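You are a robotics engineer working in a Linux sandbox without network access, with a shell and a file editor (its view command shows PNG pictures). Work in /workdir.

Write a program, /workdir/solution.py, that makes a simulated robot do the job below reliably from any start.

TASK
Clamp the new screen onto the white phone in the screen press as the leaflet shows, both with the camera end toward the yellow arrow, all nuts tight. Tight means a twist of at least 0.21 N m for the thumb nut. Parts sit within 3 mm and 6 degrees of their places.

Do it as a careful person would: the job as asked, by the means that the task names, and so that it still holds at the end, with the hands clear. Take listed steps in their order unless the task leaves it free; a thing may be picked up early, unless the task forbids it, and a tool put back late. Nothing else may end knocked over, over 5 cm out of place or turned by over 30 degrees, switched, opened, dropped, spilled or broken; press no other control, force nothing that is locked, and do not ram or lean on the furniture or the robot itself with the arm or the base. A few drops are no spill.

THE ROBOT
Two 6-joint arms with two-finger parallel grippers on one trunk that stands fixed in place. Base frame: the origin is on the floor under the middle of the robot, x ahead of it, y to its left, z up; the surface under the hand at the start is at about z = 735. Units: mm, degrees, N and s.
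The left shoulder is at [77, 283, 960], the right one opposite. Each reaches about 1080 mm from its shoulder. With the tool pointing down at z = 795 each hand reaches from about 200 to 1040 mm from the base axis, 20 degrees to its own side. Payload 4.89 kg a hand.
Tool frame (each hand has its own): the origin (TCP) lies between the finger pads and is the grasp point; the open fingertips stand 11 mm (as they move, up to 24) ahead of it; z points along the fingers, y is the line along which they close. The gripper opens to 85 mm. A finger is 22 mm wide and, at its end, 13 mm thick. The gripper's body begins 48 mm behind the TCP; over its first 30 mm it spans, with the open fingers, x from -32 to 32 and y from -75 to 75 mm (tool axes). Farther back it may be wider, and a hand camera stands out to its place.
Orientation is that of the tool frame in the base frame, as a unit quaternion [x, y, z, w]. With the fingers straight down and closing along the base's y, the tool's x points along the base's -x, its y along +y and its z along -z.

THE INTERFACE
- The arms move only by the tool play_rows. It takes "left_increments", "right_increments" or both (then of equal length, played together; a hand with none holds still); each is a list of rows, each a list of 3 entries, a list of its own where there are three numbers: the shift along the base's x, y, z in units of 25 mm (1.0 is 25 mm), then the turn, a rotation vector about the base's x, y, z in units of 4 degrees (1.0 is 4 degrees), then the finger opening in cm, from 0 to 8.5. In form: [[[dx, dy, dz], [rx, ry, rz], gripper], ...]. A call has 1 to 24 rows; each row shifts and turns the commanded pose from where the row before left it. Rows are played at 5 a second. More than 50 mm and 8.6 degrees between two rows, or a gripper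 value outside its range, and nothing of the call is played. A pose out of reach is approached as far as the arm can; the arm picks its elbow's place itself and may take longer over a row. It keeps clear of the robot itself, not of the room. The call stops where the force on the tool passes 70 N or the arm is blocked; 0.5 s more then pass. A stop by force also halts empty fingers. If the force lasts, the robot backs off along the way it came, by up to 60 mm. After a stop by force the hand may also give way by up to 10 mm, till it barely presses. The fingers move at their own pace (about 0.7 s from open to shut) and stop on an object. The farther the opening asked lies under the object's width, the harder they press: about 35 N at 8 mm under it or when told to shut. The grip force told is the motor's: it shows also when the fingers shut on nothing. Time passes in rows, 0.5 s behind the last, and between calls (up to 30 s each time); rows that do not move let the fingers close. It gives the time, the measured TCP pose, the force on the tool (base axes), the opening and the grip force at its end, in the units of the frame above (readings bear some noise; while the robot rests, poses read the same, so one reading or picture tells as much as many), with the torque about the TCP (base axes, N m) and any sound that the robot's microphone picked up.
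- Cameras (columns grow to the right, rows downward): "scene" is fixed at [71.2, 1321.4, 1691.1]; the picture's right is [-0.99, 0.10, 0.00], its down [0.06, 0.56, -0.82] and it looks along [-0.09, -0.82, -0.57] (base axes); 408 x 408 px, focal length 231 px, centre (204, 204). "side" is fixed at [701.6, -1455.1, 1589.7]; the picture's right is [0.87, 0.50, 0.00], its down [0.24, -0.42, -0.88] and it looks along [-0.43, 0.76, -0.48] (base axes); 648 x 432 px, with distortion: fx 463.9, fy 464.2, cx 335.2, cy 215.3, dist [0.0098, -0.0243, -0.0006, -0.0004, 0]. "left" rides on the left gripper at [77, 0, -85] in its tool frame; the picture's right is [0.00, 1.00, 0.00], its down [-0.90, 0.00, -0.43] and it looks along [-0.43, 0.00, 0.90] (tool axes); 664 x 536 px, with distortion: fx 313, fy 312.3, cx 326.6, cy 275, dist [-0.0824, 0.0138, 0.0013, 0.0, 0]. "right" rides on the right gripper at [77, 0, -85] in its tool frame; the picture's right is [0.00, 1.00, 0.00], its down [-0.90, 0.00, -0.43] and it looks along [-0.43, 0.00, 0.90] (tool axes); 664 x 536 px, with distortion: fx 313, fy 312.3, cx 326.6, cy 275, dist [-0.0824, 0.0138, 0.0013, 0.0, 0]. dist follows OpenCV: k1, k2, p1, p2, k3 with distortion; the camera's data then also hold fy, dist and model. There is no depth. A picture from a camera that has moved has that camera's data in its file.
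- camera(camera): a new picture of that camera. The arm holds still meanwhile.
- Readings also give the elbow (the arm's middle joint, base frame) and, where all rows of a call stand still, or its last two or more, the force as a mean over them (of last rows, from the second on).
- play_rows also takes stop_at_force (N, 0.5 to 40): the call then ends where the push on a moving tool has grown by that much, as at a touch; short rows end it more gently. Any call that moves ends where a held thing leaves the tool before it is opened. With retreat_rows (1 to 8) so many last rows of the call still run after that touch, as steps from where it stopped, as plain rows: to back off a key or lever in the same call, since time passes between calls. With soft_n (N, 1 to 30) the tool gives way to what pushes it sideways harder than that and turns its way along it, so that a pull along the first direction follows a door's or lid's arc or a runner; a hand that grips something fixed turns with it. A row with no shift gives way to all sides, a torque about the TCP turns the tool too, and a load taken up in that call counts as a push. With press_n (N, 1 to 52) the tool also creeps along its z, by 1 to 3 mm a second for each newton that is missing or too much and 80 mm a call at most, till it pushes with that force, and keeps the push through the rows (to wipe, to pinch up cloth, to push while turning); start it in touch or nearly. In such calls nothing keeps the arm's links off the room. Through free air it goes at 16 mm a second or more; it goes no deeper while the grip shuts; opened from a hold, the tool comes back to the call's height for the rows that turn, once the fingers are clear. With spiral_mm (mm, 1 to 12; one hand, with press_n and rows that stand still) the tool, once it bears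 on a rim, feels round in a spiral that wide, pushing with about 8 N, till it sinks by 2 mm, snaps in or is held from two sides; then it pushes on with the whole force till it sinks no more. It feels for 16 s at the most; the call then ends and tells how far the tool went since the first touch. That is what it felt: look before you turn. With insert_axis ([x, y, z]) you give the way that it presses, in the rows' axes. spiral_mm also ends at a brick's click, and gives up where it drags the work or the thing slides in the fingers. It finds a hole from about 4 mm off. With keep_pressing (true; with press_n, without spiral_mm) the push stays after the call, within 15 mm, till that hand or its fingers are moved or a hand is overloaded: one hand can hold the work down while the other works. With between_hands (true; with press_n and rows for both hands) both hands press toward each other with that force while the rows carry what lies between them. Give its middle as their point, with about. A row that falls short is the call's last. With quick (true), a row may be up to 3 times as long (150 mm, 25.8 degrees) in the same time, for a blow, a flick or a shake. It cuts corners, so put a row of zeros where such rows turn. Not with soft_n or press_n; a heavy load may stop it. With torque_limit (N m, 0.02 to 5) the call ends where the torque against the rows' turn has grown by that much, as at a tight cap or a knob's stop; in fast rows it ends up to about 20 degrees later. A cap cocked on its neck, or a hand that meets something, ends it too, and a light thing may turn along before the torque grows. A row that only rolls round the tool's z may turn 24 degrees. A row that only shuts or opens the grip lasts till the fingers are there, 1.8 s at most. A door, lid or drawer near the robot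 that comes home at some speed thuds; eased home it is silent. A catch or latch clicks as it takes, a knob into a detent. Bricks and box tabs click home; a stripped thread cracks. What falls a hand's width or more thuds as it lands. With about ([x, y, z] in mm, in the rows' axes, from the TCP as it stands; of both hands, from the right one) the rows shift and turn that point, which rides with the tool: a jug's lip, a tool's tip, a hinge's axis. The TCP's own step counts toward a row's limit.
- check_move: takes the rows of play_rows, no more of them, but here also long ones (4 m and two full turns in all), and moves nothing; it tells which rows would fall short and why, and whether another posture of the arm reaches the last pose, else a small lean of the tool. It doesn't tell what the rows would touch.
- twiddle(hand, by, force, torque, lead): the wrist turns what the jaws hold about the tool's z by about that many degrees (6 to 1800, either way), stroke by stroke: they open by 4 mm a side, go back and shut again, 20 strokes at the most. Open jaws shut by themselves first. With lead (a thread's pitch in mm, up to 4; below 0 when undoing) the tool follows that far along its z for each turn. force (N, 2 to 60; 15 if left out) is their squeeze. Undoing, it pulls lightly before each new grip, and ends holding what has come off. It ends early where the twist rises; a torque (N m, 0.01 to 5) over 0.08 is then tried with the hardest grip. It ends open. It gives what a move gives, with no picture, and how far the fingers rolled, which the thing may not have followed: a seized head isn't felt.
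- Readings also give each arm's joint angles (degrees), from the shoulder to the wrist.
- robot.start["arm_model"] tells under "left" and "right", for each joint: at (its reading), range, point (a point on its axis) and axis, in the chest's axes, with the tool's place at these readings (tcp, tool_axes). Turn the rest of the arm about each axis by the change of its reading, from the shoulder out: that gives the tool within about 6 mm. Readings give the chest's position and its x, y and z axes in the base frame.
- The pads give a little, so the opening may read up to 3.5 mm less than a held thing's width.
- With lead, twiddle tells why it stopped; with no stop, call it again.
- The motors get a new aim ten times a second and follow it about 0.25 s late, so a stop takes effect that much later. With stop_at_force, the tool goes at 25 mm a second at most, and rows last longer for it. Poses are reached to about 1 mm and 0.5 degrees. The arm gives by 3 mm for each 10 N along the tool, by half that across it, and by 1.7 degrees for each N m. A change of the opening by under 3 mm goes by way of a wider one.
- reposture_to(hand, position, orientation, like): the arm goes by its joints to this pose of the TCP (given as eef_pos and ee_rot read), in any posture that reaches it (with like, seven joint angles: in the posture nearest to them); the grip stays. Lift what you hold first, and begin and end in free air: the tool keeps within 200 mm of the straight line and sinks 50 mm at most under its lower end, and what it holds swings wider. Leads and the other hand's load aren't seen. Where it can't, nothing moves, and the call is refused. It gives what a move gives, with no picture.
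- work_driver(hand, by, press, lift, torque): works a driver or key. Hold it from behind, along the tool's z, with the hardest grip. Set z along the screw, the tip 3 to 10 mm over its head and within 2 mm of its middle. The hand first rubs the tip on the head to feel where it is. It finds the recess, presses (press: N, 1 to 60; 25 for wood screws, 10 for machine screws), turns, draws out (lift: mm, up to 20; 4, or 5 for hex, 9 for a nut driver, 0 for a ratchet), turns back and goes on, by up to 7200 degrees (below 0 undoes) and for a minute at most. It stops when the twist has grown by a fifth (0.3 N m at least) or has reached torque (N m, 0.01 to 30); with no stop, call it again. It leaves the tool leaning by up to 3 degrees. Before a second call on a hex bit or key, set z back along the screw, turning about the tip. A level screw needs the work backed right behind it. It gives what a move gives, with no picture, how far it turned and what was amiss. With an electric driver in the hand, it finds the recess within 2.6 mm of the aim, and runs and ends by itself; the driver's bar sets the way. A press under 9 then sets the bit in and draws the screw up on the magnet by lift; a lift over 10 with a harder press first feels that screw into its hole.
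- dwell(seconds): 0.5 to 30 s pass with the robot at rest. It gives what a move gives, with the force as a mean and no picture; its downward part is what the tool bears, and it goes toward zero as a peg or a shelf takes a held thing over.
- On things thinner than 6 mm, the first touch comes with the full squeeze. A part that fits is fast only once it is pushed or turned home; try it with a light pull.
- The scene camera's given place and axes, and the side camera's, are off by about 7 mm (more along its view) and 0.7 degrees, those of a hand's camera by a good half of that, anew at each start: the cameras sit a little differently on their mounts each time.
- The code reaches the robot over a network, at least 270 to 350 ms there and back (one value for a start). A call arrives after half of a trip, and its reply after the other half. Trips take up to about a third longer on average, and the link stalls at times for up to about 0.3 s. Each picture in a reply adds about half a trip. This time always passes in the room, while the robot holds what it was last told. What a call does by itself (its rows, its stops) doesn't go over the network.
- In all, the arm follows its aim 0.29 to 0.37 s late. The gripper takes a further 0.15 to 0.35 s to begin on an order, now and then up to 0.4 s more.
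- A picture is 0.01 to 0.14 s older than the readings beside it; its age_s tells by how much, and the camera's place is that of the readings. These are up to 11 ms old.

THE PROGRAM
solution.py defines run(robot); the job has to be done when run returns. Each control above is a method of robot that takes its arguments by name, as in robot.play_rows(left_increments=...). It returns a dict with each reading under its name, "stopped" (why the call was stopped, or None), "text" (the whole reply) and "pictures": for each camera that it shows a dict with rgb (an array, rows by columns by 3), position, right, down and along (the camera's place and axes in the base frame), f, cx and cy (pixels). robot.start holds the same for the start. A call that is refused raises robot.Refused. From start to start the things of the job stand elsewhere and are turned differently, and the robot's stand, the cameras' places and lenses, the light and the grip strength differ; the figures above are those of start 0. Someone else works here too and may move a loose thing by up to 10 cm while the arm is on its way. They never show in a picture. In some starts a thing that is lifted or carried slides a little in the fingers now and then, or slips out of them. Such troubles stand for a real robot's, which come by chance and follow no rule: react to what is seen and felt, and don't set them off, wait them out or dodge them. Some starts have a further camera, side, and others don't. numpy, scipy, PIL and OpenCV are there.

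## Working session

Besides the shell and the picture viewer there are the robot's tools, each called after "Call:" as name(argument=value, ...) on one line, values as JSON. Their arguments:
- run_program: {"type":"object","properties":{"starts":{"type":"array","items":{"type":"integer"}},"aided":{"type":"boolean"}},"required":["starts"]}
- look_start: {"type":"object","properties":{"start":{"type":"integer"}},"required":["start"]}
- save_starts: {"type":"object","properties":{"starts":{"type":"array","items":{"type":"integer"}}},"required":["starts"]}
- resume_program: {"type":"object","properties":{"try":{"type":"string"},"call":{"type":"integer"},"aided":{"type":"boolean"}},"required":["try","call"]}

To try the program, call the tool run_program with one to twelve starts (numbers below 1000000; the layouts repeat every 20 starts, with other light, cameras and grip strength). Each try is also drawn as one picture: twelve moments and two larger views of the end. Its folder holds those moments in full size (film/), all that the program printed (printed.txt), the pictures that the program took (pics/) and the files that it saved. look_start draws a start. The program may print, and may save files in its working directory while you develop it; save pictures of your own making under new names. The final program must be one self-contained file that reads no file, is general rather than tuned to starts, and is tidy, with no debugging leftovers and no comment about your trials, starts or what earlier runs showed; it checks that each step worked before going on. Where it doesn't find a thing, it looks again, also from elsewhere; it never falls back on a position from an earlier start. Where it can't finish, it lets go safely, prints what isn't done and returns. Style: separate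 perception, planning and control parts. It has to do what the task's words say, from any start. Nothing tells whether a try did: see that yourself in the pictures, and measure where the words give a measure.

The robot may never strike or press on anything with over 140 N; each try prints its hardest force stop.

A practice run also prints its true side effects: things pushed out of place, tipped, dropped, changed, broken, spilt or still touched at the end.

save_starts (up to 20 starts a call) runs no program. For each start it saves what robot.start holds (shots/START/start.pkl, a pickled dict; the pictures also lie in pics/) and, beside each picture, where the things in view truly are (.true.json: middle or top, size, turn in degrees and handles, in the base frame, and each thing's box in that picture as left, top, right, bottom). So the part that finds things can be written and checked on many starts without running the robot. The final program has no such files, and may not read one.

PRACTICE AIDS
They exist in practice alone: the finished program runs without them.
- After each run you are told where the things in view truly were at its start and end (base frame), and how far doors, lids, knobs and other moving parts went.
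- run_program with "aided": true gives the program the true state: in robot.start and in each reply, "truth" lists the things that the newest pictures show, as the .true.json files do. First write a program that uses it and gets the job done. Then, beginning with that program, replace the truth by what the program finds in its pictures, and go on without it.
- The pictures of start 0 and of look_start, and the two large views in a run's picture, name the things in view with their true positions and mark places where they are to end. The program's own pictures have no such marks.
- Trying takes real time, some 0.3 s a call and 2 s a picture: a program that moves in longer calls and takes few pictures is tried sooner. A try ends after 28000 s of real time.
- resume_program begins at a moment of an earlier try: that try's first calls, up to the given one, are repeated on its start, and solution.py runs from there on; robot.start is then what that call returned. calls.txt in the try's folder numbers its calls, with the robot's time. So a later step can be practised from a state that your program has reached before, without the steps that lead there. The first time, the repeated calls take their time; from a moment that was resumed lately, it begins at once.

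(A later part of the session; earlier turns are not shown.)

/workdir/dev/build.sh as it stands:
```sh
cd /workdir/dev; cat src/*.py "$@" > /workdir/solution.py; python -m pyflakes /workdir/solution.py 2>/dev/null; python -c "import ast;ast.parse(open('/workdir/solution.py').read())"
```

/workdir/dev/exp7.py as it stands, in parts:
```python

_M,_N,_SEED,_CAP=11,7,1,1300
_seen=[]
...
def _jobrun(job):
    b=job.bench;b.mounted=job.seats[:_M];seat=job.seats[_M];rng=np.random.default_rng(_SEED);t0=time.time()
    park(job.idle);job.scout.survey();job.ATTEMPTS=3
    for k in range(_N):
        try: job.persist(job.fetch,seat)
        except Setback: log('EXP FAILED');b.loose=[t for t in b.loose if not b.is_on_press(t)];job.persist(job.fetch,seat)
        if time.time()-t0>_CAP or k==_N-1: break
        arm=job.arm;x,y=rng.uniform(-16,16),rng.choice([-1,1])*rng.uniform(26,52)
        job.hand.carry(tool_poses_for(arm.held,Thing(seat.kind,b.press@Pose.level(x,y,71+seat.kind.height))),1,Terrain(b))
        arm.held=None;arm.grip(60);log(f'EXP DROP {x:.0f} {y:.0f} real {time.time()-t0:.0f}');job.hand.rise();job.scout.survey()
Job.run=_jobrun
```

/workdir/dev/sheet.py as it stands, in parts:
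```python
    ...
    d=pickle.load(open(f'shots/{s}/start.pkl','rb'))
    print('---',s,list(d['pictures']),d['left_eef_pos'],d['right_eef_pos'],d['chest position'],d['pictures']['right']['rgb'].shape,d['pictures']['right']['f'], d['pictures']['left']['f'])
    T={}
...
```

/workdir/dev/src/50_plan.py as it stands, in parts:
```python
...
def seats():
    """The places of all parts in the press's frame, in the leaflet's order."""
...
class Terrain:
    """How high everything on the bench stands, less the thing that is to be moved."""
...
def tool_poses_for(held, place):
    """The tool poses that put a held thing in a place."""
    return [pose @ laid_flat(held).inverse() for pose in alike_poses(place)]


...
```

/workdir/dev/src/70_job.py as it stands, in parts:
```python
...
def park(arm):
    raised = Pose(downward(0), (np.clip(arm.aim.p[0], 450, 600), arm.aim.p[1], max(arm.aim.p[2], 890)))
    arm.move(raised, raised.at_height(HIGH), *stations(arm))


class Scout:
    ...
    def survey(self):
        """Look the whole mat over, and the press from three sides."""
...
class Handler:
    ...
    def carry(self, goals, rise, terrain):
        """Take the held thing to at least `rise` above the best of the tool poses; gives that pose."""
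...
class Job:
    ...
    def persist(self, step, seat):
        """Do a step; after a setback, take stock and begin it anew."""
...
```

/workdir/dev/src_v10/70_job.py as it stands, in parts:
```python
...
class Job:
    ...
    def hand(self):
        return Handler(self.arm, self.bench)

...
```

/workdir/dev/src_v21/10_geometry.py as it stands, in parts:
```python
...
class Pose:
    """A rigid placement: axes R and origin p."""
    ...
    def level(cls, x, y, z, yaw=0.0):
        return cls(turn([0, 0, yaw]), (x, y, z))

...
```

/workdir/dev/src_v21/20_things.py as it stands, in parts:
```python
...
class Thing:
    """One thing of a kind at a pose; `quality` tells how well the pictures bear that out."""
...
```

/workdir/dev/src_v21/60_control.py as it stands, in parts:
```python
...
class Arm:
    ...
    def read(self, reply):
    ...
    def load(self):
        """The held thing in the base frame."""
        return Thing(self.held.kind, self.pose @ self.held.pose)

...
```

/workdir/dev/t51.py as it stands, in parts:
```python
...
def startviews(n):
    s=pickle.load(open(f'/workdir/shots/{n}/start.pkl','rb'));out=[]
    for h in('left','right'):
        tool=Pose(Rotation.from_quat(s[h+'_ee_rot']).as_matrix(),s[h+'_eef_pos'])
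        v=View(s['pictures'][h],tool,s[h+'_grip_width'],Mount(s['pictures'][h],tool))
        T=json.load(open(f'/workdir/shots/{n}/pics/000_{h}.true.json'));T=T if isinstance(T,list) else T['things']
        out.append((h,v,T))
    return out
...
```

Call:
resume_program(try="029_start161", call=489, aided=true)

```text
start 161: the program ran to its end; ended at 1695 s after 188 calls; force stops 0; side effects: none; picture: runs/030_start161/film.png
truly, at the start (base frame, mm): screen press base middle [420.0, -110.0, 774.0], turned -90.0 degrees; red rubber bed middle [647.0, 117.0, 743.0], turned 76.0 degrees; white phone body middle [637.0, -3.0, 747.0], turned -94.0 degrees; new screen middle [605.0, -100.0, 745.0], turned -92.0 degrees; yellow rubber pad middle [596.0, -138.0, 747.0], turned -83.0 degrees; pressure plate middle [581.0, -256.0, 748.0], turned -90.0 degrees; cross bar middle [435.0, 118.0, 741.0], turned -89.0 degrees; cross bar middle [435.0, 56.0, 741.0], turned -93.0 degrees; rubber buffer middle [469.0, -241.0, 743.0], turned -39.0 degrees; rubber buffer middle [320.0, -6.0, 743.0], turned -27.0 degrees; rubber buffer middle [350.0, 119.0, 743.0], turned -108.0 degrees; rubber buffer middle [522.0, 23.0, 743.0], turned 38.0 degrees; thumb nut middle [624.0, -324.0, 744.0], turned -69.0 degrees; thumb nut middle [402.0, -267.0, 744.0], turned 18.0 degrees; thumb nut middle [418.0, -354.0, 743.0], turned 52.0 degrees; thumb nut middle [352.0, -294.0, 744.0], turned -100.0 degrees
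truly, at the end (base frame, mm): screen press base middle [449.0, -172.0, 774.0], turned -109.0 degrees; red rubber bed middle [449.0, -172.0, 753.0], turned 71.0 degrees; white phone body middle [449.0, -172.0, 759.0], turned -109.0 degrees; new screen middle [448.0, -172.0, 763.0], turned -109.0 degrees; yellow rubber pad middle [448.0, -172.0, 767.0], turned -109.0 degrees; pressure plate middle [581.0, -256.0, 748.0], turned -90.0 degrees; cross bar middle [435.0, 119.0, 741.0], turned -89.0 degrees; cross bar middle [539.0, -39.0, 741.0], turned -103.0 degrees; rubber buffer middle [464.0, -257.0, 743.0], turned -46.0 degrees; rubber buffer middle [320.0, -6.0, 743.0], turned -27.0 degrees; rubber buffer middle [350.0, 119.0, 743.0], turned -108.0 degrees; rubber buffer middle [471.0, 7.0, 743.0], turned -13.0 degrees; thumb nut middle [459.0, -152.0, 777.0], turned 96.0 degrees; thumb nut middle [461.0, -133.0, 762.0], turned -7.0 degrees; thumb nut middle [386.0, -309.0, 744.0], turned 122.0 degrees; thumb nut middle [486.0, -143.0, 765.0], turned -56.0 degrees
Stopped: the thumb nut slipped out of the fingers. Not done: fit the thumb nut, fit the thumb nut, fit the thumb nut, fit the thumb nut, tighten the nuts.
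```

```bash
cd /workdir/runs/030_start161; head -5 calls.txt; tail -3 calls.txt; wc -l calls.txt; cut -c1-220 log.txt | head -40
```

```text
1 5.9 s play_rows
2 8.0 s play_rows
3 8.4 s check_move
4 11.2 s play_rows
5 11.4 s camera
675 1686.4 s play_rows
676 1692.3 s play_rows
677 1695.1 s play_rows
677 calls.txt
ARM right
  survey right pic7 press (448.7,-172.4,751.3) y-19.1 t0.0 mount [-0.04  0.62  1.86 -0.04  0.41 -0.16] unexpl 11911
      thumb  (351.7,-294.6,751.3) y-9.1 t1.0 q1.00; thumb  (402.3,-267.4,751.3) y0.3 t1.1 q1.00; thumb  (623.9,-324.3,751.3) y-12.4 t0.9 q1.00; thumb  (417.8,-355.6,750.2) y-1.5 t10.0 q0.98
   TRUTH [((-13.0, -105.0, -7.0), 0)] | seen [([-13.0, -105.0, -7.0], 1, False, 1.0)]
== fetch thumb nut #23 t=1352.5
  hover pic8 thumb nut (402.3,-267.4,751.3) y0.3 t1.1 h36 tilt0 Grasp c0.9
    glance pic8 n=4
  Grasp thumb nut (402.2,-267.3,751.3) y0.3 t1.1 q1.00 h36 [ 0.    0.   11.25] tilt0 open38 depth12.7 cost0.9
  [down dz=[-0.02 -0.18 -0.34]] #31 t=1373.2 (402.3,-267.4,762.9) y-143.6 t0.1 F[0.2 0.6 0.8] w=38.0 g=0.1  ['head pan, tilt: [-11.3, 56.6]']
  [picked] #33 t=1377.1 (402.4,-267.4,772.6) y-143.6 t0.1 F[-0.3 -0.5 -0.7] w=26.1 g=41.8  ['head pan, tilt: [-11.3, 56.6]']
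EXP DROP 0 30 real 45
  silhouette thumb nut (148.0,-22.8,3.4) y176.4 t17.4 down=False q0.95 -> (581.0,-242.3,754.7) y157.3 t17.4 down=False q0.60
  survey right pic15 press (448.6,-172.3,751.3) y-19.1 t0.0 mount [-0.04  0.62  1.86 -0.04  0.41 -0.16] unexpl 11110
      thumb  (351.8,-294.5,751.3) y-9.3 t1.0 q1.00; thumb  (623.8,-324.2,751.3) y-12.7 t0.9 q1.00; thumb  (417.8,-355.7,750.2) y-1.3 t10.0 q0.99; thumb  (581.0,-242.3,754.7) y157.3 t17.4 q0.60
   TRUTH [((3.0, 39.0, 12.0), 58)] | seen []
== fetch thumb nut #58 t=1416.2
  hover pic16 thumb nut (351.8,-294.5,751.3) y-9.3 t1.0 h27 tilt0 Grasp c0.9
    glance pic16 n=4
  Grasp thumb nut (351.5,-294.6,751.3) y-9.3 t1.0 q1.00 h27 [ 0.    0.   11.25] tilt0 open38 depth12.7 cost0.9
  [down dz=[-0.82  0.6   0.26]] #66 t=1443.5 (352.0,-293.7,762.3) y-153.2 t0.0 F[-0.1 -0.1  0.2] w=38.3 g=0.0  ['head pan, tilt: [-11.3, 56.6]']
  [picked] #68 t=1447.4 (351.8,-295.0,771.9) y-153.2 t0.0 F[-0.4  0.3 -0.3] w=27.7 g=36.8  ['head pan, tilt: [-11.3, 56.6]']
EXP DROP 14 34 real 95
  silhouette thumb nut (5.9,5.4,42.4) y-40.6 t8.0 down=False q0.94 -> (455.8,-169.1,793.7) y-59.7 t8.0 down=False q0.60
  silhouette thumb nut (177.9,-19.8,12.3) y-107.3 t26.7 down=False q0.95 -> (610.1,-249.4,763.6) y-126.4 t26.7 down=False q0.60
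  survey right pic23 press (448.5,-172.4,751.3) y-19.1 t0.0 mount [-0.04  0.62  1.86 -0.04  0.41 -0.16] unexpl 11139
      thumb  (623.6,-324.3,751.3) y-13.0 t0.9 q1.00; thumb  (417.6,-355.7,750.2) y-1.3 t10.0 q0.97; thumb  (455.8,-169.1,793.7) y-59.7 t8.0 q0.60; thumb  (610.1,-249.4,763.6) y-126.4 t26.7 q0.60
   TRUTH [((-1.0, 40.0, 11.0), 47), ((25.0, 41.0, 14.0), 90)] | seen [([5.0, 5.0, 35.0], 8, False, 0.6)]
== fetch thumb nut #93 t=1486.3
  hover pic24 thumb nut (455.8,-169.1,793.7) y-59.7 t8.0 h-24 tilt8 Grasp c6.4
    glance pic24 n=2
  hover pic25 thumb nut (623.6,-324.3,751.3) y-13.0 t0.9 h59 tilt0 Grasp c0.9
    glance pic25 n=2
  Grasp thumb nut (623.6,-324.3,751.3) y-13.4 t0.9 q1.00 h59 [ 0.    0.   11.25] tilt0 open38 depth12.7 cost0.9
  [down dz=[ 0.17 -0.65  0.26]] #105 t=1523.9 (624.1,-324.8,762.3) y-121.6 t0.1 F[-0.2  0.1 -0.3] w=38.3 g=0.1  ['head pan, tilt: [-11.3, 56.6]']
  [picked] #107 t=1527.8 (623.4,-324.5,771.9) y-121.6 t0.1 F[-0.3  0.2 -0.8] w=27.6 g=37.3  ['head pan, tilt: [-11.3, 56.6]']
EXP DROP -2 -37 real 152
  silhouette thumb nut (168.2,-17.9,5.3) y-141.6 t21.3 down=False q0.95 -> (601.6,-244.3,756.6) y-160.8 t21.3 down=False q0.60
  silhouette thumb nut (108.0,-35.3,2.9) y136.8 t17.1 down=False q0.95 -> (539.0,-241.1,754.2) y117.7 t17.1 down=False q0.60
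  survey right pic32 press (448.6,-172.3,751.3) y-19.1 t0.0 mount [-0.04  0.62  1.86 -0.04  0.41 -0.16] unexpl 10273
      thumb  (428.8,-272.9,751.3) y3.7 t0.4 q1.00; thumb  (417.7,-355.4,750.2) y-1.5 t10.0 q0.99; thumb  (601.6,-244.3,756.6) y-160.8 t21.3 q0.60; thumb  (539.0,-241.1,754.2) y117.7 t17.1 q0.60
```

View /workdir/runs/030_start161/film.png

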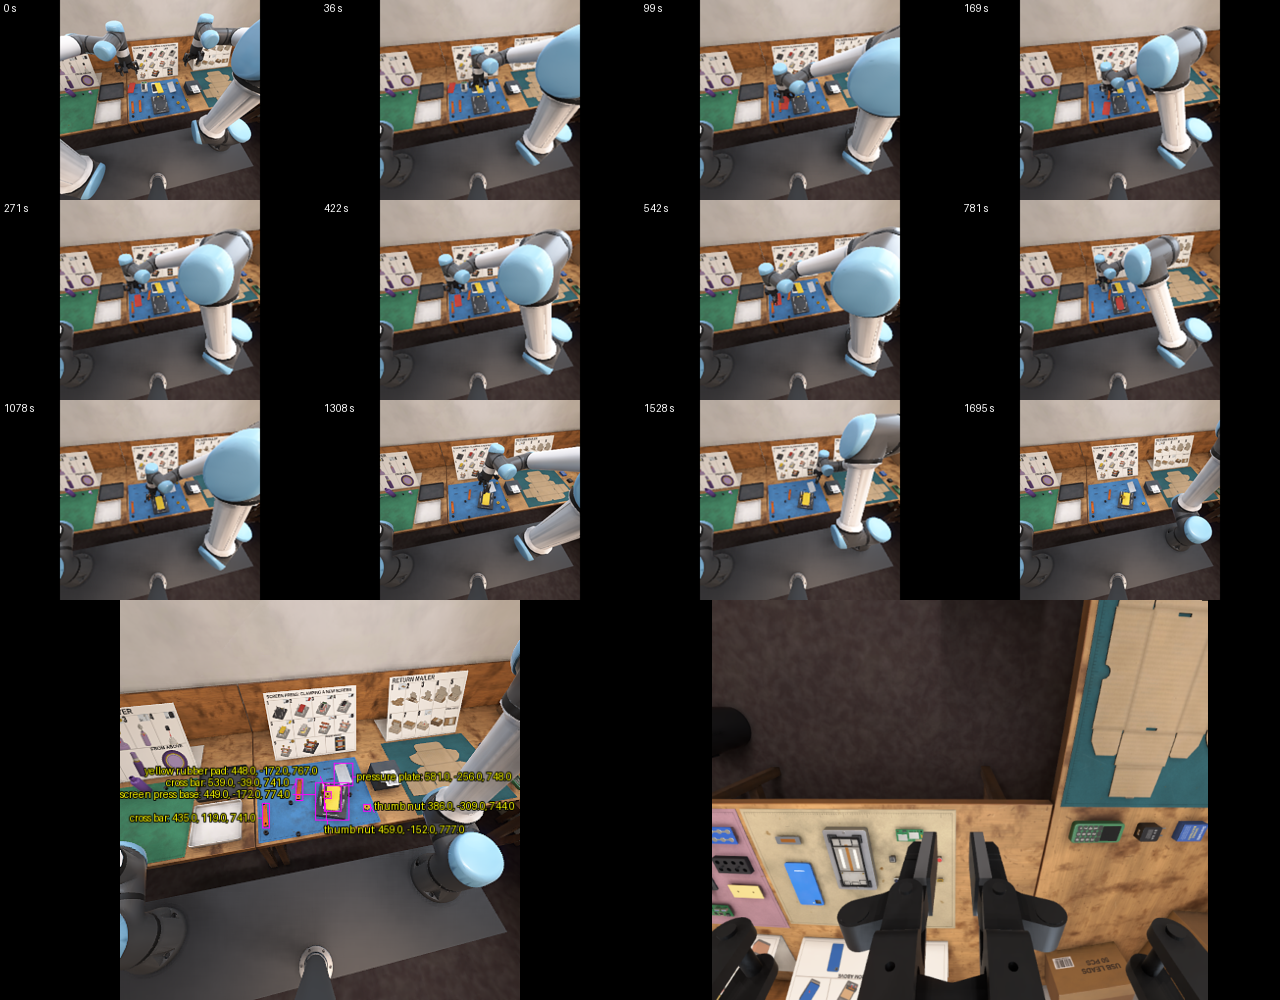

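```bash
cd /workdir/dev; python - <<'E'
import pickle
for n in range(20):
    s=pickle.load(open(f'/workdir/shots/{n}/start.pkl','rb'));print(n,s['left_eef_pos'][0],end=' | ')
s=open('exp7.py').read()
s=s.replace("_M,_N,_SEED,_CAP=11,7,1,1300","_M,_N,_SEED,_CAP=11,7,1,1150")
s=s.replace("""    b=job.bench;b.mounted=job.seats[:_M];seat=job.seats[_M];rng=np.random.default_rng(_SEED);t0=time.time()
    park(job.idle);job.scout.survey();job.ATTEMPTS=3
""","""    global _M
    x0=job.robot.start['left_eef_pos'][0];_M=7 if int(x0/10)%2 else 11
    b=job.bench;seat=job.seats[_M];rng=np.random.default_rng(int(x0)+_SEED);t0=time.time()
    park(job.idle)
    for s in job.seats[:_M]: job.persist(job.fit_part,s)
    job.ATTEMPTS=2
""")
s=s.replace("""        job.hand.carry(tool_poses_for(arm.held,Thing(seat.kind,b.press@Pose.level(x,y,71+seat.kind.height))),1,Terrain(b))
""","""        try: job.hand.carry(tool_poses_for(arm.held,Thing(seat.kind,b.press@Pose.level(x,y,71+seat.kind.height))),1,Terrain(b))
        except Setback: pass
""")
open('exp7.py','w').write(s)
E
bash build.sh dbg.py exp7.py; echo; grep -c SETBACK ../runs/02[2-6]_start{0,1,2,3,4,5,6,7,8,9,10,11,12,13,14,15,16,17,18,19}/log.txt 2>/dev/null | cut -d/ -f3,4 | tr '\n' ' '
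```

```text
0 691.5 | 1 599.6 | 2 577.7 | 3 583.7 | 4 650.4 | 5 549.8 | 6 546.7 | 7 544.5 | 8 533.8 | 9 600.0 | 10 653.4 | 11 592.5 | 12 589.7 | 13 522.9 | 14 490.2 | 15 618.7 | 16 577.3 | 17 687.8 | 18 611.1 | 19 517.8 | 
022_start1/log.txt:8 025_start2/log.txt:7 026_start2/log.txt:12 022_start4/log.txt:9 025_start7/log.txt:12 026_start7/log.txt:1 022_start8/log.txt:11 025_start13/log.txt:0 022_start15/log.txt:8 025_start16/log.txt:1 
```

Call:
run_program(starts=[13,16], aided=true)

```text
start 13: the program ran to its end; ended at 1810 s after 857 calls; force stops 0; side effects: none; picture: runs/031_start13/film.png
truly, at the start (base frame, mm): screen press base middle [390.0, -41.0, 774.0], turned -91.0 degrees; red rubber bed middle [502.0, 155.0, 744.0], turned -60.0 degrees; white phone body middle [555.0, 40.0, 747.0], turned -90.0 degrees; new screen middle [555.0, -50.0, 745.0], turned -90.0 degrees; yellow rubber pad middle [574.0, -120.0, 746.0], turned 87.0 degrees; pressure plate middle [572.0, -243.0, 749.0], turned 63.0 degrees; cross bar middle [375.0, 165.0, 741.0], turned -90.0 degrees; cross bar middle [354.0, 96.0, 741.0], turned -86.0 degrees; rubber buffer middle [257.0, 72.0, 742.0], turned 145.0 degrees; rubber buffer middle [292.0, 156.0, 743.0], turned 172.0 degrees; rubber buffer middle [304.0, -194.0, 743.0], turned 6.0 degrees; rubber buffer middle [443.0, 63.0, 743.0], turned 17.0 degrees; thumb nut middle [316.0, -146.0, 744.0], turned 15.0 degrees; thumb nut middle [372.0, -231.0, 744.0], turned -38.0 degrees; thumb nut middle [428.0, -153.0, 744.0], turned -17.0 degrees; thumb nut middle [446.0, -206.0, 744.0], turned -102.0 degrees
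truly, at the end (base frame, mm): screen press base middle [390.0, -41.0, 774.0], turned -91.0 degrees; red rubber bed middle [390.0, -41.0, 753.0], turned -92.0 degrees; white phone body middle [390.0, -41.0, 759.0], turned -91.0 degrees; new screen middle [390.0, -41.0, 763.0], turned -91.0 degrees; yellow rubber pad middle [390.0, -41.0, 766.0], turned 89.0 degrees; pressure plate middle [390.0, -41.0, 774.0], turned 89.0 degrees; cross bar middle [426.0, -43.0, 783.0], turned -2.0 degrees; cross bar middle [354.0, -40.0, 783.0], turned -1.0 degrees; rubber buffer middle [355.0, 5.0, 793.0], turned -156.0 degrees; rubber buffer middle [425.0, -89.0, 793.0], turned -159.0 degrees; rubber buffer middle [353.0, -86.0, 793.0], turned 22.0 degrees; rubber buffer middle [427.0, 3.0, 793.0], turned 16.0 degrees; thumb nut middle [452.0, 41.0, 744.0], turned 167.0 degrees; thumb nut middle [497.0, -46.0, 744.0], turned -54.0 degrees; thumb nut middle [401.0, 60.0, 744.0], turned 18.0 degrees; thumb nut middle [383.0, 33.0, 749.0], turned -38.0 degrees
Setback with the cross bar: the fingers did not get down beside the cross bar
Setback with the thumb nut: the hand met something on its way down to the thumb nut
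The screen is clamped onto the phone and all four nuts are tight.

start 16: the program ran to its end; ended at 1349 s after 677 calls; force stops 0; side effects: none; picture: runs/031_start16/film.png
truly, at the start (base frame, mm): screen press base middle [370.0, -36.0, 774.0], turned -85.0 degrees; red rubber bed middle [543.0, 122.0, 747.0], turned -91.0 degrees; white phone body middle [568.0, -25.0, 748.0], turned 59.0 degrees; new screen middle [549.0, -56.0, 745.0], turned -95.0 degrees; yellow rubber pad middle [555.0, -140.0, 747.0], turned -90.0 degrees; pressure plate middle [570.0, -249.0, 749.0], turned -71.0 degrees; cross bar middle [413.0, 197.0, 741.0], turned -52.0 degrees; cross bar middle [308.0, 177.0, 741.0], turned 22.0 degrees; rubber buffer middle [507.0, 64.0, 743.0], turned 130.0 degrees; rubber buffer middle [321.0, 92.0, 743.0], turned -140.0 degrees; rubber buffer middle [427.0, 110.0, 743.0], turned -35.0 degrees; rubber buffer middle [600.0, 184.0, 743.0], turned 72.0 degrees; thumb nut middle [345.0, -152.0, 744.0], turned -105.0 degrees; thumb nut middle [392.0, -206.0, 744.0], turned 154.0 degrees; thumb nut middle [284.0, -179.0, 744.0], turned -88.0 degrees; thumb nut middle [339.0, -226.0, 744.0], turned -4.0 degrees
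truly, at the end (base frame, mm): screen press base middle [370.0, -36.0, 774.0], turned -85.0 degrees; red rubber bed middle [370.0, -36.0, 753.0], turned -85.0 degrees; white phone body middle [370.0, -36.0, 759.0], turned -85.0 degrees; new screen middle [370.0, -36.0, 763.0], turned -85.0 degrees; yellow rubber pad middle [370.0, -36.0, 766.0], turned -86.0 degrees; pressure plate middle [370.0, -36.0, 774.0], turned -86.0 degrees; cross bar middle [406.0, -33.0, 783.0], turned 4.0 degrees; cross bar middle [334.0, -39.0, 783.0], turned 4.0 degrees; rubber buffer middle [378.0, -71.0, 772.0], turned -174.0 degrees; rubber buffer middle [355.0, 13.0, 757.0], turned 176.0 degrees; rubber buffer middle [379.0, -84.0, 757.0], turned 62.0 degrees; rubber buffer middle [360.0, 41.0, 746.0], turned -176.0 degrees; thumb nut middle [345.0, -152.0, 744.0], turned -105.0 degrees; thumb nut middle [392.0, -206.0, 744.0], turned 154.0 degrees; thumb nut middle [284.0, -179.0, 744.0], turned -88.0 degrees; thumb nut middle [339.0, -226.0, 744.0], turned -4.0 degrees
Setback with the buffer: it is not to be found within reach
Setback with the buffer: the fingers did not get down beside the buffer
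Setback with the buffer: the fingers did not get down beside the buffer
Setback with the buffer: the fingers did not get down beside the buffer
Stopped: no success with the buffer in 2 attempts. Not done: fit the buffer, fit the buffer, fit the buffer, fit the buffer, fit the thumb nut, fit the thumb nut, fit the thumb nut, fit the thumb nut, tighten the nuts.
```

```bash
cd /workdir/runs; for s in 13 16; do echo "=== $s"; awk '/== fetch/{f=1} f' 031_start$s/log.txt | grep -E "EXP|TRUTH|silhouette|Drag|Push|Grasp|SETBACK|bears|set aside|shoved" | grep -v "hover" | cut -c1-175 ; done
```

```text
=== 13
  Grasp thumb nut (315.9,-145.8,750.7) y-3.2 t0.8 q1.00 h33 [ 0.    0.   11.25] tilt0 open38 depth12.7 cost0.9
EXP DROP -16 35 real 420
  silhouette thumb nut (-10.1,44.4,15.7) y103.0 t84.5 down=False q0.51 -> (380.5,3.5,766.4) y101.6 t84.6 down=False q0.60
   TRUTH [((-6.0, 48.0, 13.0), 90)] | seen [([41.0, -111.0, -7.0], 0, False, 1.0), ([-4.0, 48.0, 15.0], 85, False, 0.6)]
  Drag thumb nut (380.5,3.5,766.4) y101.6 t84.6 q0.60 h89 [ 1.15 44.99  0.  ] off0 depth12.0 cost19.8
  [bears depth=-1.6] #359 t=673.1 (386.7,6.7,809.6) y-91.5 t0.0 F[ 0.9 -0.5  3.5] w=0.4 g=19.1  
  [shoved] #363 t=682.4 (388.2,48.2,859.6) y-91.5 t0.1 F[-0.2 -0.3  0.2] w=85.3 g=0.1  
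  silhouette thumb nut (-9.9,44.6,15.1) y-58.5 t88.7 down=True q0.53 -> (380.7,3.5,765.8) y-60.0 t88.7 down=True q0.60
   TRUTH [((-6.0, 48.0, 13.0), 90)] | seen [([41.0, -111.0, -7.0], 0, False, 0.99), ([-4.0, 49.0, 15.0], 89, True, 0.6)]
  Drag thumb nut (380.7,3.5,765.8) y-60.0 t88.7 q0.60 h-1 [ 1.1  44.99  0.  ] off0 depth12.0 cost19.8
  [bears depth=7.3] #395 t=747.3 (386.6,7.2,800.6) y178.5 t0.4 F[-0.1 -0.1  5.3] w=0.1 g=21.0  
  [shoved] #399 t=756.9 (387.6,48.1,858.4) y178.5 t0.4 F[ 0.2 -0.1 -0.7] w=85.0 g=0.0  
  silhouette thumb nut (5.4,80.5,2.5) y-106.6 t35.2 down=False q0.65 -> (397.0,39.0,753.2) y-108.0 t35.2 down=False q0.60
   TRUTH [((4.0, 77.0, -1.0), 143)] | seen [([41.0, -111.0, -7.0], 0, False, 0.98), ([4.0, 77.0, -3.0], 35, False, 0.6)]
  Grasp thumb nut (427.6,-153.2,750.7) y1.2 t0.3 q1.00 h37 [ 0.    0.   11.25] tilt0 open38 depth12.7 cost0.9
EXP DROP 3 44 real 590
  silhouette thumb nut (5.3,79.1,1.3) y-85.0 t24.6 down=False q0.76 -> (396.0,37.1,751.4) y-103.1 t36.3 down=False q0.74
  silhouette thumb nut (3.6,42.6,15.6) y55.8 t21.6 down=False q0.51 -> (394.1,2.5,764.2) y58.8 t0.9 down=False q0.88
   TRUTH [((3.0, 43.0, 7.0), 0), ((5.0, 77.0, -1.0), 143)] | seen [([5.0, 74.0, -5.0], 36, False, 0.74), ([3.0, 44.0, 6.0], 1, False, 0.88)]
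  Drag thumb nut (394.1,2.7,764.2) y59.0 t0.9 q1.00 h-1 [ 1.14 44.99  0.  ] off8 depth8.7 cost23.0
  [bears depth=4.0] #466 t=906.2 (394.7,10.7,788.7) y178.6 t0.2 F[ 0.  -0.8  5.3] w=0.0 g=21.6  
  [shoved] #471 t=917.3 (394.5,51.1,858.4) y178.5 t0.4 F[ 0.5  0.1 -0.3] w=84.6 g=0.1  
  silhouette thumb nut (5.7,77.8,0.5) y-107.5 t13.8 down=False q0.67 -> (397.3,36.2,751.2) y-109.0 t13.8 down=False q0.60
  silhouette thumb nut (4.0,42.4,16.3) y50.4 t25.4 down=False q0.45 -> (394.4,2.0,764.2) y61.3 t1.1 down=False q0.85
   TRUTH [((3.0, 44.0, 7.0), 0), ((4.0, 78.0, -1.0), 143)] | seen [([4.0, 77.0, -6.0], 14, False, 0.6), ([4.0, 44.0, 7.0], 1, False, 0.85)]
  Grasp thumb nut (395.6,33.9,750.7) y13.3 t0.1 q0.62 h85 [ 7.42  3.8  17.01] tilt15 open38 depth6.9 cost12.9
!! SETBACK #500 pic95 q[0.4, 0.35, 0.6, 0.54] the hand met something on its way down to the thumb nut
  silhouette thumb nut (4.3,80.5,2.6) y-106.9 t36.7 down=False q0.61 -> (395.8,39.0,753.3) y-108.3 t36.7 down=False q0.60
   TRUTH [((3.0, 44.0, 7.0), 0), ((5.0, 78.0, -1.0), 143)] | seen [([4.0, 44.0, 7.0], 1, False, 0.84), ([5.0, 76.0, -3.0], 37, False, 0.6)]
  Drag thumb nut (394.6,2.1,764.3) y61.2 t1.1 q0.92 h43 [-30.94  32.68   0.  ] off8 depth12.0 cost23.9
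  [bears depth=3.8] #538 t=1078.8 (388.7,8.6,789.0) y-136.9 t0.0 F[ 0.8 -1.2  3. ] w=0.0 g=20.1  
  [shoved] #542 t=1088.5 (359.5,38.2,859.1) y-136.6 t0.1 F[-0.6 -0.2 -0.2] w=85.4 g=0.0  
  silhouette thumb nut (5.8,77.6,0.2) y-146.2 t9.7 down=False q0.74 -> (397.1,36.1,750.9) y-147.7 t9.7 down=False q0.60
  silhouette thumb nut (5.6,44.5,15.3) y129.7 t25.3 down=False q0.54 -> (394.9,3.7,764.4) y136.7 t0.9 down=False q0.91
   TRUTH [((4.0, 45.0, 7.0), 0), ((5.0, 77.0, -1.0), 143)] | seen [([5.0, 77.0, -7.0], 10, False, 0.6), ([4.0, 45.0, 7.0], 1, False, 0.91)]
  Drag thumb nut (394.5,3.7,764.4) y136.7 t0.9 q1.00 h-1 [ 1.1  44.99  0.  ] off8 depth12.0 cost26.0
  [bears depth=3.8] #574 t=1168.4 (394.8,11.3,789.1) y178.5 t0.0 F[-0.3 -0.6  3. ] w=0.0 g=21.0  
  [shoved] #579 t=1179.5 (396.5,53.0,857.7) y178.5 t0.5 F[ 0.1 -0.5  0.3] w=85.0 g=0.1  
  silhouette thumb nut (5.6,77.4,-0.2) y-115.1 t7.7 down=False q0.67 -> (397.0,35.7,750.5) y-116.5 t7.7 down=False q0.60
  silhouette thumb nut (6.1,46.4,16.1) y109.0 t24.0 down=False q0.49 -> (395.6,5.7,764.3) y101.5 t0.6 down=False q0.91
   TRUTH [((5.0, 48.0, 7.0), 0), ((5.0, 79.0, -1.0), 144)] | seen [([5.0, 77.0, -7.0], 8, False, 0.6), ([5.0, 47.0, 7.0], 1, False, 0.91)]
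  Grasp thumb nut (397.0,35.7,750.6) y-116.5 t7.7 q0.60 h104 [-0.95  2.35 18.22] tilt30 open38 depth8.5 cost17.3
  set aside (455.0,44.9,749.7) y-162.2 t0.4
  Drag thumb nut (395.3,5.6,764.3) y101.4 t0.6 q1.00 h-1 [ 1.18 44.98  0.  ] off4 depth12.0 cost25.2
  [bears depth=3.7] #630 t=1306.5 (395.7,9.9,789.0) y178.5 t0.1 F[-0.7 -0.8  5.9] w=0.0 g=16.0  
  [shoved] #635 t=1318.0 (396.4,51.6,857.8) y178.5 t0.3 F[-0.3  0.6  0.6] w=84.9 g=0.1  
  silhouette thumb nut (8.2,80.8,2.2) y-140.5 t59.9 down=False q0.67 -> (399.8,39.1,752.9) y-142.0 t59.9 down=False q0.60
   TRUTH [((8.0, 75.0, -2.0), 60), ((60.0, 84.0, -7.0), 180)] | seen [([61.0, 84.0, -7.0], 1, True, 0.75), ([8.0, 75.0, -1.0], 60, False, 0.6)]
  Grasp thumb nut (445.5,-206.2,750.7) y-12.0 t0.2 q1.00 h24 [ 0.    0.   11.25] tilt0 open38 depth12.7 cost0.9
EXP DROP -9 47 real 1082
  silhouette thumb nut (-8.7,45.5,15.3) y83.9 t26.4 down=False q0.70 -> (381.4,6.2,764.2) y82.7 t0.5 down=False q0.94
  silhouette thumb nut (7.9,80.6,1.9) y-137.3 t59.6 down=False q0.75 -> (399.8,39.1,752.0) y-135.7 t60.9 down=False q0.77
   TRUTH [((-10.0, 47.0, 7.0), 0), ((8.0, 75.0, -2.0), 60), ((60.0, 84.0, -7.0), 180)] | seen [([61.0, 84.0, -7.0], 1, True, 0.75), ([-9.0, 47.0, 6.0], 1, False, 0.94), ([8.0,
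  Drag thumb nut (399.8,39.1,752.0) y-135.7 t60.9 q0.77 h89 [ 0.65 24.99  0.  ] off0 depth12.0 cost17.2
  [bears depth=4.4] #703 t=1465.9 (399.6,33.1,787.6) y-91.5 t0.1 F[-0.9 -0.9  2.5] w=0.1 g=15.9  
  [shoved] #707 t=1474.7 (399.4,54.7,858.3) y-91.5 t0.1 F[0.6 0.5 0.1] w=85.0 g=0.0  
  silhouette thumb nut (8.2,80.9,1.6) y-134.5 t60.6 down=False q0.68 -> (399.8,39.3,752.3) y-136.0 t60.6 down=False q0.60
   TRUTH [((-10.0, 47.0, 7.0), 0), ((8.0, 75.0, -2.0), 58), ((60.0, 84.0, -7.0), 180)] | seen [([-9.0, 47.0, 6.0], 1, False, 0.92), ([61.0, 84.0, -7.0], 1, True, 0.75), ([8.0,
  Drag thumb nut (399.8,39.3,752.3) y-136.0 t60.6 q0.60 h-1 [ 0.62 24.99  0.  ] off4 depth12.0 cost20.9
  [bears depth=5.0] #739 t=1548.7 (400.6,37.8,787.4) y178.7 t0.0 F[-0.4  0.   2. ] w=0.1 g=21.0  
  [shoved] #743 t=1557.3 (400.2,59.5,858.3) y178.7 t0.0 F[-0.5 -0.4 -0.3] w=85.6 g=0.0  
  silhouette thumb nut (6.7,77.5,2.1) y54.3 t74.3 down=False q0.51 -> (398.2,35.8,752.7) y52.8 t74.3 down=False q0.60
   TRUTH [((-10.0, 47.0, 7.0), 0), ((8.0, 82.0, -1.0), 90), ((60.0, 84.0, -7.0), 180)] | seen [([-9.0, 47.0, 6.0], 1, False, 0.9), ([61.0, 84.0, -7.0], 1, True, 0.75), ([8.0, 
  Push thumb nut (398.2,35.8,752.7) y52.8 t74.3 q0.60 h73 [ 8.14 26.79 -0.  ] tilt30 open0 depth6.8 cost11.2
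  [shoved] #777 t=1636.0 (404.3,54.3,858.8) y-107.0 t30.0 F[ 0.5 -0.1  0.6] w=85.1 g=0.0  
   TRUTH [((-10.0, 47.0, 7.0), 0), ((9.0, 102.0, -7.0), 180), ((60.0, 84.0, -7.0), 180)] | seen [([-9.0, 47.0, 6.0], 1, False, 0.94), ([9.0, 101.0, -7.0], 0, True, 0.75), ([61
  Drag thumb nut (381.2,6.3,764.1) y82.7 t0.5 q0.93 h-2 [ 1.21 44.98  0.  ] off0 depth12.0 cost20.7
  [bears depth=3.6] #809 t=1703.4 (381.7,6.5,788.9) y178.5 t0.0 F[-0.5  0.   2. ] w=0.0 g=15.8  
  [shoved] #814 t=1714.7 (382.7,48.9,857.2) y178.5 t0.2 F[ 0.5 -0.5  0.6] w=85.1 g=0.0  
  silhouette thumb nut (-7.9,80.8,1.8) y-107.7 t50.0 down=False q0.73 -> (383.1,39.1,753.3) y-118.4 t53.9 down=False q0.77
   TRUTH [((-8.0, 74.0, -2.0), 55), ((9.0, 102.0, -7.0), 180), ((60.0, 84.0, -7.0), 180)] | seen [([9.0, 101.0, -7.0], 0, True, 0.75), ([61.0, 84.0, -7.0], 1, True, 0.75), ([-
  Grasp thumb nut (371.4,-230.8,750.7) y15.6 t0.5 q1.00 h16 [ 0.    0.   11.25] tilt0 open38 depth12.7 cost0.9
  set aside (496.6,-45.9,751.2) y-0.1 t0.4
=== 16
  Grasp buffer (321.2,92.1,749.0) y0.1 t0.2 q0.96 h45 [ 0.    0.   13.64] tilt0 open31 depth10.7 cost1.1
EXP DROP -4 32 real 298
  silhouette buffer (-79.1,14.4,12.3) y-76.4 t75.7 down=False q0.01 -> None
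   TRUTH [((-11.0, 50.0, 6.0), 180)] | seen []
  Grasp buffer (427.0,110.0,749.0) y0.1 t0.3 q0.96 h60 [ 0.    0.   13.64] tilt0 open31 depth10.7 cost1.1
EXP DROP 5 -27 real 343
  silhouette buffer (-123.1,27.6,57.8) y18.8 t80.9 down=False q0.00 -> None
   TRUTH [((-11.0, 50.0, 6.0), 180), ((5.0, -48.0, 6.0), 180)] | seen []
  Grasp buffer (599.5,184.0,749.2) y0.1 t0.1 q0.96 h75 [ 0.    0.   13.64] tilt0 open31 depth10.7 cost1.1
EXP DROP -10 33 real 388
  silhouette buffer (-77.5,22.8,12.5) y78.1 t79.2 down=False q0.01 -> None
   TRUTH [((-25.0, 73.0, -8.0), 0), ((-11.0, 50.0, 6.0), 180), ((5.0, -48.0, 6.0), 180)] | seen [([-25.0, 74.0, -8.0], 1, False, 0.77)]
  Grasp buffer (507.0,64.5,749.0) y0.1 t0.5 q0.96 h-30 [ 0.    0.   13.64] tilt0 open31 depth10.7 cost1.1
EXP DROP 6 -29 real 439
  silhouette buffer (-64.2,-25.4,10.1) y124.3 t76.4 down=True q0.01 -> None
   TRUTH [((-25.0, 73.0, -8.0), 0), ((-11.0, 50.0, 6.0), 180), ((5.0, -48.0, 6.0), 180), ((5.0, -35.0, 21.0), 87)] | seen [([-25.0, 74.0, -8.0], 1, False, 0.79)]
  Drag buffer (338.9,35.6,749.2) y0.1 t0.9 q0.76 h94 [-1.91 24.93  0.  ] off8 depth12.0 cost19.7
  [bears depth=4.8] #350 t=674.8 (338.9,43.6,772.8) y-85.9 t0.0 F[-0.2 -1.2  2.1] w=0.1 g=32.7  
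  [shoved] #355 t=684.5 (337.0,64.2,859.4) y-86.0 t0.6 F[-0.3  0.5  0.1] w=84.8 g=0.0  
  silhouette buffer (-24.7,83.8,-4.8) y-174.4 t89.2 down=True q0.50 -> (341.1,33.6,746.3) y-170.0 t89.2 down=False q0.60
  silhouette buffer (-64.1,23.6,15.7) y79.7 t73.5 down=True q0.01 -> None
   TRUTH [((-24.0, 78.0, -5.0), 90), ((-11.0, 50.0, 6.0), 180), ((5.0, -48.0, 6.0), 180), ((5.0, -35.0, 21.0), 87)] | seen [([-24.0, 78.0, -5.0], 89, False, 0.6)]
  Drag buffer (341.1,33.6,746.3) y-170.0 t89.2 q0.60 h94 [-1.93 24.93  0.  ] off0 depth8.6 cost20.8
  [bears depth=6.1] #388 t=751.0 (340.1,39.1,778.1) y-85.5 t0.1 F[-0.5 -0.4  4.8] w=0.0 g=33.0  
  [shoved] #392 t=759.5 (337.5,62.6,859.3) y-85.5 t0.0 F[ 0.3 -0.6  0.9] w=85.1 g=0.1  
  silhouette buffer (-25.2,83.9,-3.9) y-170.2 t87.4 down=True q0.51 -> (341.0,33.7,747.7) y-165.7 t87.4 down=False q0.60
  silhouette buffer (-78.9,-7.2,13.7) y-88.0 t72.6 down=False q0.02 -> None
   TRUTH [((-24.0, 78.0, -5.0), 90), ((-11.0, 50.0, 6.0), 180), ((5.0, -48.0, 6.0), 180), ((5.0, -35.0, 21.0), 87)] | seen [([-24.0, 78.0, -4.0], 87, False, 0.6)]
  Drag buffer (341.0,33.7,747.7) y-165.7 t87.4 q0.60 h94 [-1.96 24.92  0.  ] off8 depth12.0 cost22.1
  [bears depth=7.1] #429 t=833.1 (339.1,47.9,778.4) y-85.4 t0.2 F[-0.8 -0.5  4.9] w=0.1 g=33.0  
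  [shoved] #433 t=841.5 (337.1,69.5,859.7) y-85.2 t0.2 F[-0.2 -0.4 -0.4] w=85.3 g=0.0  
  silhouette buffer (-25.1,83.8,-4.4) y-170.5 t89.4 down=False q0.55 -> (338.3,45.3,746.6) y-166.0 t89.4 down=False q0.60
  silhouette buffer (-66.2,-20.1,10.8) y97.2 t71.2 down=True q0.01 -> None
   TRUTH [((-24.0, 78.0, -5.0), 90), ((-11.0, 50.0, 6.0), 180), ((5.0, -48.0, 6.0), 180), ((5.0, -35.0, 21.0), 87)] | seen [([-24.0, 78.0, -4.0], 89, False, 0.6)]
  Drag buffer (338.3,45.3,746.6) y-166.0 t89.4 q0.60 h94 [-1.95 24.92  0.  ] off0 depth8.9 cost20.7
  [bears depth=6.1] #465 t=907.6 (339.8,39.7,778.3) y-85.5 t0.0 F[-0.5 -0.3  2.8] w=0.3 g=32.8  
  [shoved] #469 t=916.2 (338.1,61.5,858.5) y-85.5 t0.2 F[ 0.3  0.1 -0.2] w=84.9 g=0.1  
  silhouette buffer (-25.1,83.9,-4.6) y-172.3 t88.2 down=True q0.49 -> (340.8,33.6,746.7) y-167.8 t88.2 down=False q0.60
  silhouette buffer (-77.3,25.8,10.8) y-111.1 t86.1 down=False q0.02 -> None
   TRUTH [((-24.0, 78.0, -5.0), 90), ((-11.0, 50.0, 6.0), 180), ((5.0, -48.0, 6.0), 180), ((5.0, -35.0, 21.0), 87)] | seen [([-24.0, 78.0, -4.0], 88, False, 0.6)]
  Drag buffer (340.8,33.6,746.7) y-167.8 t88.2 q0.60 h49 [-18.98  16.27   0.  ] off0 depth9.0 cost23.0
  [bears depth=6.3] #501 t=983.1 (339.4,39.6,778.3) y-130.6 t0.1 F[-1.3 -0.8  2.9] w=0.2 g=32.9  
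  [shoved] #506 t=993.0 (322.2,53.9,858.9) y-130.6 t0.3 F[-0.2  1.  -0.5] w=85.3 g=0.0  
  silhouette buffer (-24.9,83.7,-4.6) y-172.5 t89.6 down=True q0.51 -> (341.1,33.5,746.5) y-168.0 t89.6 down=False q0.60
  silhouette buffer (-66.3,22.1,11.4) y79.5 t67.3 down=True q0.02 -> None
   TRUTH [((-24.0, 78.0, -5.0), 90), ((-11.0, 50.0, 6.0), 180), ((5.0, -48.0, 6.0), 180), ((5.0, -35.0, 21.0), 87)] | seen [([-24.0, 78.0, -5.0], 90, False, 0.6)]
  Drag buffer (341.1,33.5,746.5) y-168.0 t89.6 q0.60 h94 [24.93  1.91  0.  ] off8 depth8.8 cost23.1
  [bears depth=5.9] #538 t=1058.7 (348.0,40.1,778.4) y-85.5 t0.2 F[-0.5 -0.1  5.4] w=0.3 g=34.7  
  [shoved] #542 t=1067.3 (369.7,42.9,858.8) y-85.5 t0.2 F[0.9 0.1 0. ] w=85.3 g=0.0  
  silhouette buffer (-17.8,83.6,-4.4) y-170.7 t89.2 down=True q0.62 -> (348.4,34.0,746.7) y-166.2 t89.2 down=False q0.60
  silhouette buffer (-66.3,20.8,10.0) y91.5 t72.2 down=True q0.01 -> None
   TRUTH [((-17.0, 78.0, -5.0), 90), ((-11.0, 50.0, 6.0), 180), ((5.0, -48.0, 6.0), 180), ((5.0, -35.0, 21.0), 87)] | seen [([-17.0, 78.0, -4.0], 89, False, 0.6)]
!! SETBACK #563 pic115 q[0.1, 0.12, 0.14, 0.17] it is not to be found within reach
  silhouette buffer (-16.6,83.2,-4.6) y-179.0 t87.8 down=True q0.61 -> (347.8,33.5,746.8) y-174.5 t87.9 down=False q0.60
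  silhouette buffer (-65.9,23.1,9.3) y88.6 t74.2 down=True q0.03 -> None
   TRUTH [((-17.0, 78.0, -5.0), 90), ((-11.0, 50.0, 6.0), 180), ((5.0, -48.0, 6.0), 180), ((5.0, -35.0, 21.0), 87)] | seen [([-17.0, 77.0, -4.0], 88, False, 0.6)]
  Drag buffer (347.8,33.5,746.8) y-174.5 t87.9 q0.60 h4 [24.92  1.95  0.  ] off4 depth12.0 cost22.0
  [bears depth=6.3] #596 t=1180.2 (350.9,40.2,778.3) y-175.4 t0.1 F[-0.7  0.4  3. ] w=0.0 g=34.4  
  [shoved] #602 t=1191.6 (371.7,41.8,856.6) y-175.9 t0.4 F[0.6 0.4 0.7] w=84.7 g=0.0  
  silhouette buffer (-4.8,82.8,-4.9) y-168.9 t88.5 down=True q0.62 -> (361.9,34.4,746.4) y-164.4 t88.5 down=False q0.60
  silhouette buffer (-78.1,17.1,13.4) y-102.4 t77.7 down=False q0.02 -> None
   TRUTH [((-11.0, 50.0, 6.0), 180), ((-4.0, 78.0, -5.0), 90), ((5.0, -48.0, 6.0), 180), ((5.0, -35.0, 21.0), 87)] | seen [([-4.0, 77.0, -5.0], 88, False, 0.6)]
  Push buffer (361.9,34.4,746.4) y-164.4 t88.5 q0.60 h15 [-7.3  27.03 -0.  ] tilt0 open0 depth4.7 cost4.0
!! SETBACK #632 pic131 q[0.07, 0.11, 0.15, 0.19] the fingers did not get down beside the buffer
!! SETBACK #632 pic131 q[0.07, 0.11, 0.15, 0.19] no success with the buffer in 2 attempts
EXP FAILED
  Push buffer (361.9,34.4,746.4) y-164.4 t88.5 q0.60 h15 [-7.3  27.03 -0.  ] tilt0 open0 depth4.7 cost7.8
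!! SETBACK #641 pic132 q[0.07, 0.16, 0.09, 0.14] the fingers did not get down beside the buffer
  silhouette buffer (-4.1,83.2,-4.6) y-174.3 t89.6 down=False q0.55 -> (359.4,46.4,746.4) y-169.8 t89.6 down=False q0.60
  silhouette buffer (-67.0,17.4,9.5) y89.4 t69.0 down=True q0.02 -> None
   TRUTH [((-11.0, 50.0, 6.0), 180), ((-4.0, 78.0, -5.0), 90), ((5.0, -48.0, 6.0), 180), ((5.0, -35.0, 21.0), 87)] | seen [([-3.0, 77.0, -5.0], 90, False, 0.6)]
  Push buffer (359.4,46.4,746.4) y-169.8 t89.6 q0.60 h10 [-5.09 27.53  0.  ] tilt0 open0 depth4.7 cost3.8
!! SETBACK #673 pic140 q[0.09, 0.18, 0.18, 0.07] the fingers did not get down beside the buffer
!! SETBACK #673 pic140 q[0.09, 0.18, 0.18, 0.07] no success with the buffer in 2 attempts
```

```bash
cd /workdir/runs; ls -d 0*/ | wc -l; grep -h "slipped out" 0{1,2}*/log.txt | sed -E 's/.*the (.*) slipped.*/\1/' | sort | uniq -c; for f in $(grep -lE "(buffer|thumb nut) slipped" 0{1,2}*/log.txt); do echo $f; grep -E -B3 -A3 "(buffer|thumb nut) slipped" $f | grep -E "picked|TAKE STOCK|silhou|survey" | cut -c1-130; done 2>/dev/null | head -70
```

```text
148
      2 cross bar
      4 phone
      5 pressure plate
      8 red bed
      3 screen
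     12 thumb nut
      7 yellow pad
      2 {kind.name}
010_start78/log.txt
  [TAKE STOCK] #302 t=731.5 (290.6,11.7,823.7) y116.7 t0.3 F[  2.8   2.8 -17.7] w=25.7 g=25.0  
  [TAKE STOCK] #303 t=733.7 (291.2,9.9,843.3) y116.7 t0.1 F[ 0.6  0.  -0.3] w=15.3 g=0.1 stopped in row 3 (left hand): the held th
  survey left pic64 press (324.0,53.7,750.7) y-176.6 t0.0 mount [ 0.22  1.34 -2.72 -0.02 -0.07  0.36] unexpl 0
  [TAKE STOCK] #338 t=797.2 (290.6,7.2,824.8) y148.4 t0.5 F[  2.7   1.4 -17.8] w=27.7 g=23.7  
  [TAKE STOCK] #340 t=799.9 (291.5,5.3,843.3) y148.3 t0.2 F[ 0.2  0.6 -0.7] w=17.2 g=0.0 stopped in row 1 (left hand): the held th
  survey left pic72 press (323.4,46.4,750.7) y-174.6 t0.0 mount [ 0.22  1.34 -2.72 -0.02 -0.07  0.36] unexpl 0
  [picked] #375 t=868.7 (345.2,-180.9,771.3) y118.8 t0.1 F[ 0.1  1.  -0.1] w=25.9 g=25.4  
  [TAKE STOCK] #377 t=872.1 (299.4,-28.4,846.6) y114.0 t0.2 F[-0.6 -0.2 -0.1] w=17.1 g=0.1 stopped in row 10 (left hand): the held
  survey left pic80 press (323.3,46.3,750.7) y-174.7 t0.0 mount [ 0.22  1.34 -2.72 -0.02 -0.07  0.36] unexpl 0
015_start7/log.txt
  [picked] #118 t=265.0 (417.7,-139.7,773.3) y169.3 t14.7 F[-0.6  0.3 -1.2] w=27.3 g=36.3  
023_start136/log.txt
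  [picked] #358 t=756.3 (392.0,-207.2,772.0) y-152.5 t0.2 F[ 0.  -0.3  0.2] w=27.5 g=29.4  
  [TAKE STOCK] #360 t=759.5 (339.1,-86.2,860.3) y-139.8 t0.3 F[-0.4  0.1 -1. ] w=16.9 g=0.0 stopped in row 8 (right hand): the hel
  survey right pic65 press (370.0,-36.5,751.0) y4.4 t0.0 mount [-1.56  0.84  1.63 -0.47  0.04 -0.01] unexpl 0
025_start2/log.txt
  [picked] #459 t=865.3 (289.8,-200.4,773.2) y60.3 t30.1 F[-0.2 -0.4  0.2] w=25.5 g=20.1  
  silhouette thumb nut (-11.6,-85.8,0.1) y-140.9 t87.0 down=True q0.62 -> (307.3,-109.4,751.3) y-139.2 t87.0 down=True q0.60
  survey left pic90 press (316.3,-23.3,751.2) y1.8 t0.0 mount [-2.47  1.43  7.83  0.08  0.13 -0.17] unexpl 0
026_start2/log.txt
  [picked] #412 t=774.8 (289.1,-200.4,772.4) y60.5 t30.2 F[ 0.   0.8 -0.1] w=26.2 g=19.2  
  survey left pic80 press (316.3,-23.3,750.9) y1.8 t0.0 mount [-2.07  1.28  8.1   0.06  0.07 -0.14] unexpl 0
027_start157/log.txt
  [picked] #397 t=667.3 (269.9,-108.2,771.2) y-153.7 t0.2 F[ 0.2 -0.1  0.5] w=26.0 g=43.3  
  [TAKE STOCK] #399 t=671.6 (352.9,51.3,847.9) y-105.0 t0.3 F[-0.2  0.4  0. ] w=19.9 g=0.0 stopped in row 11 (right hand): the hel
  silhouette thumb nut (17.4,18.1,39.9) y141.3 t31.0 down=False q0.65 -> (335.4,22.3,793.4) y138.9 t6.7 down=False q0.95
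  survey right pic59 press (320.9,3.1,750.8) y3.4 t0.0 mount [2.9  3.03 5.73 0.35 0.05 0.25] unexpl 0
029_start161/log.txt
  [picked] #452 t=1235.0 (401.5,-267.3,771.6) y-143.9 t0.2 F[ 0.1  0.  -1.3] w=25.6 g=42.3  ['head pan, tilt: [-11.3, 56.6]']
  [TAKE STOCK] #454 t=1238.9 (454.8,-65.6,847.7) y-144.0 t0.5 F[-0.6 -0.7  0.4] w=19.8 g=0.2 stopped in row 10 (right hand): the h
  silhouette thumb nut (16.1,-30.4,41.1) y125.6 t37.2 down=False q0.63 -> (435.6,-140.4,792.1) y125.7 t37.2 down=False q0.60
  survey right pic83 press (419.5,-110.1,750.9) y0.1 t0.0 mount [ 1.02  0.56  2.74 -0.08  0.34 -0.11] unexpl 0
```

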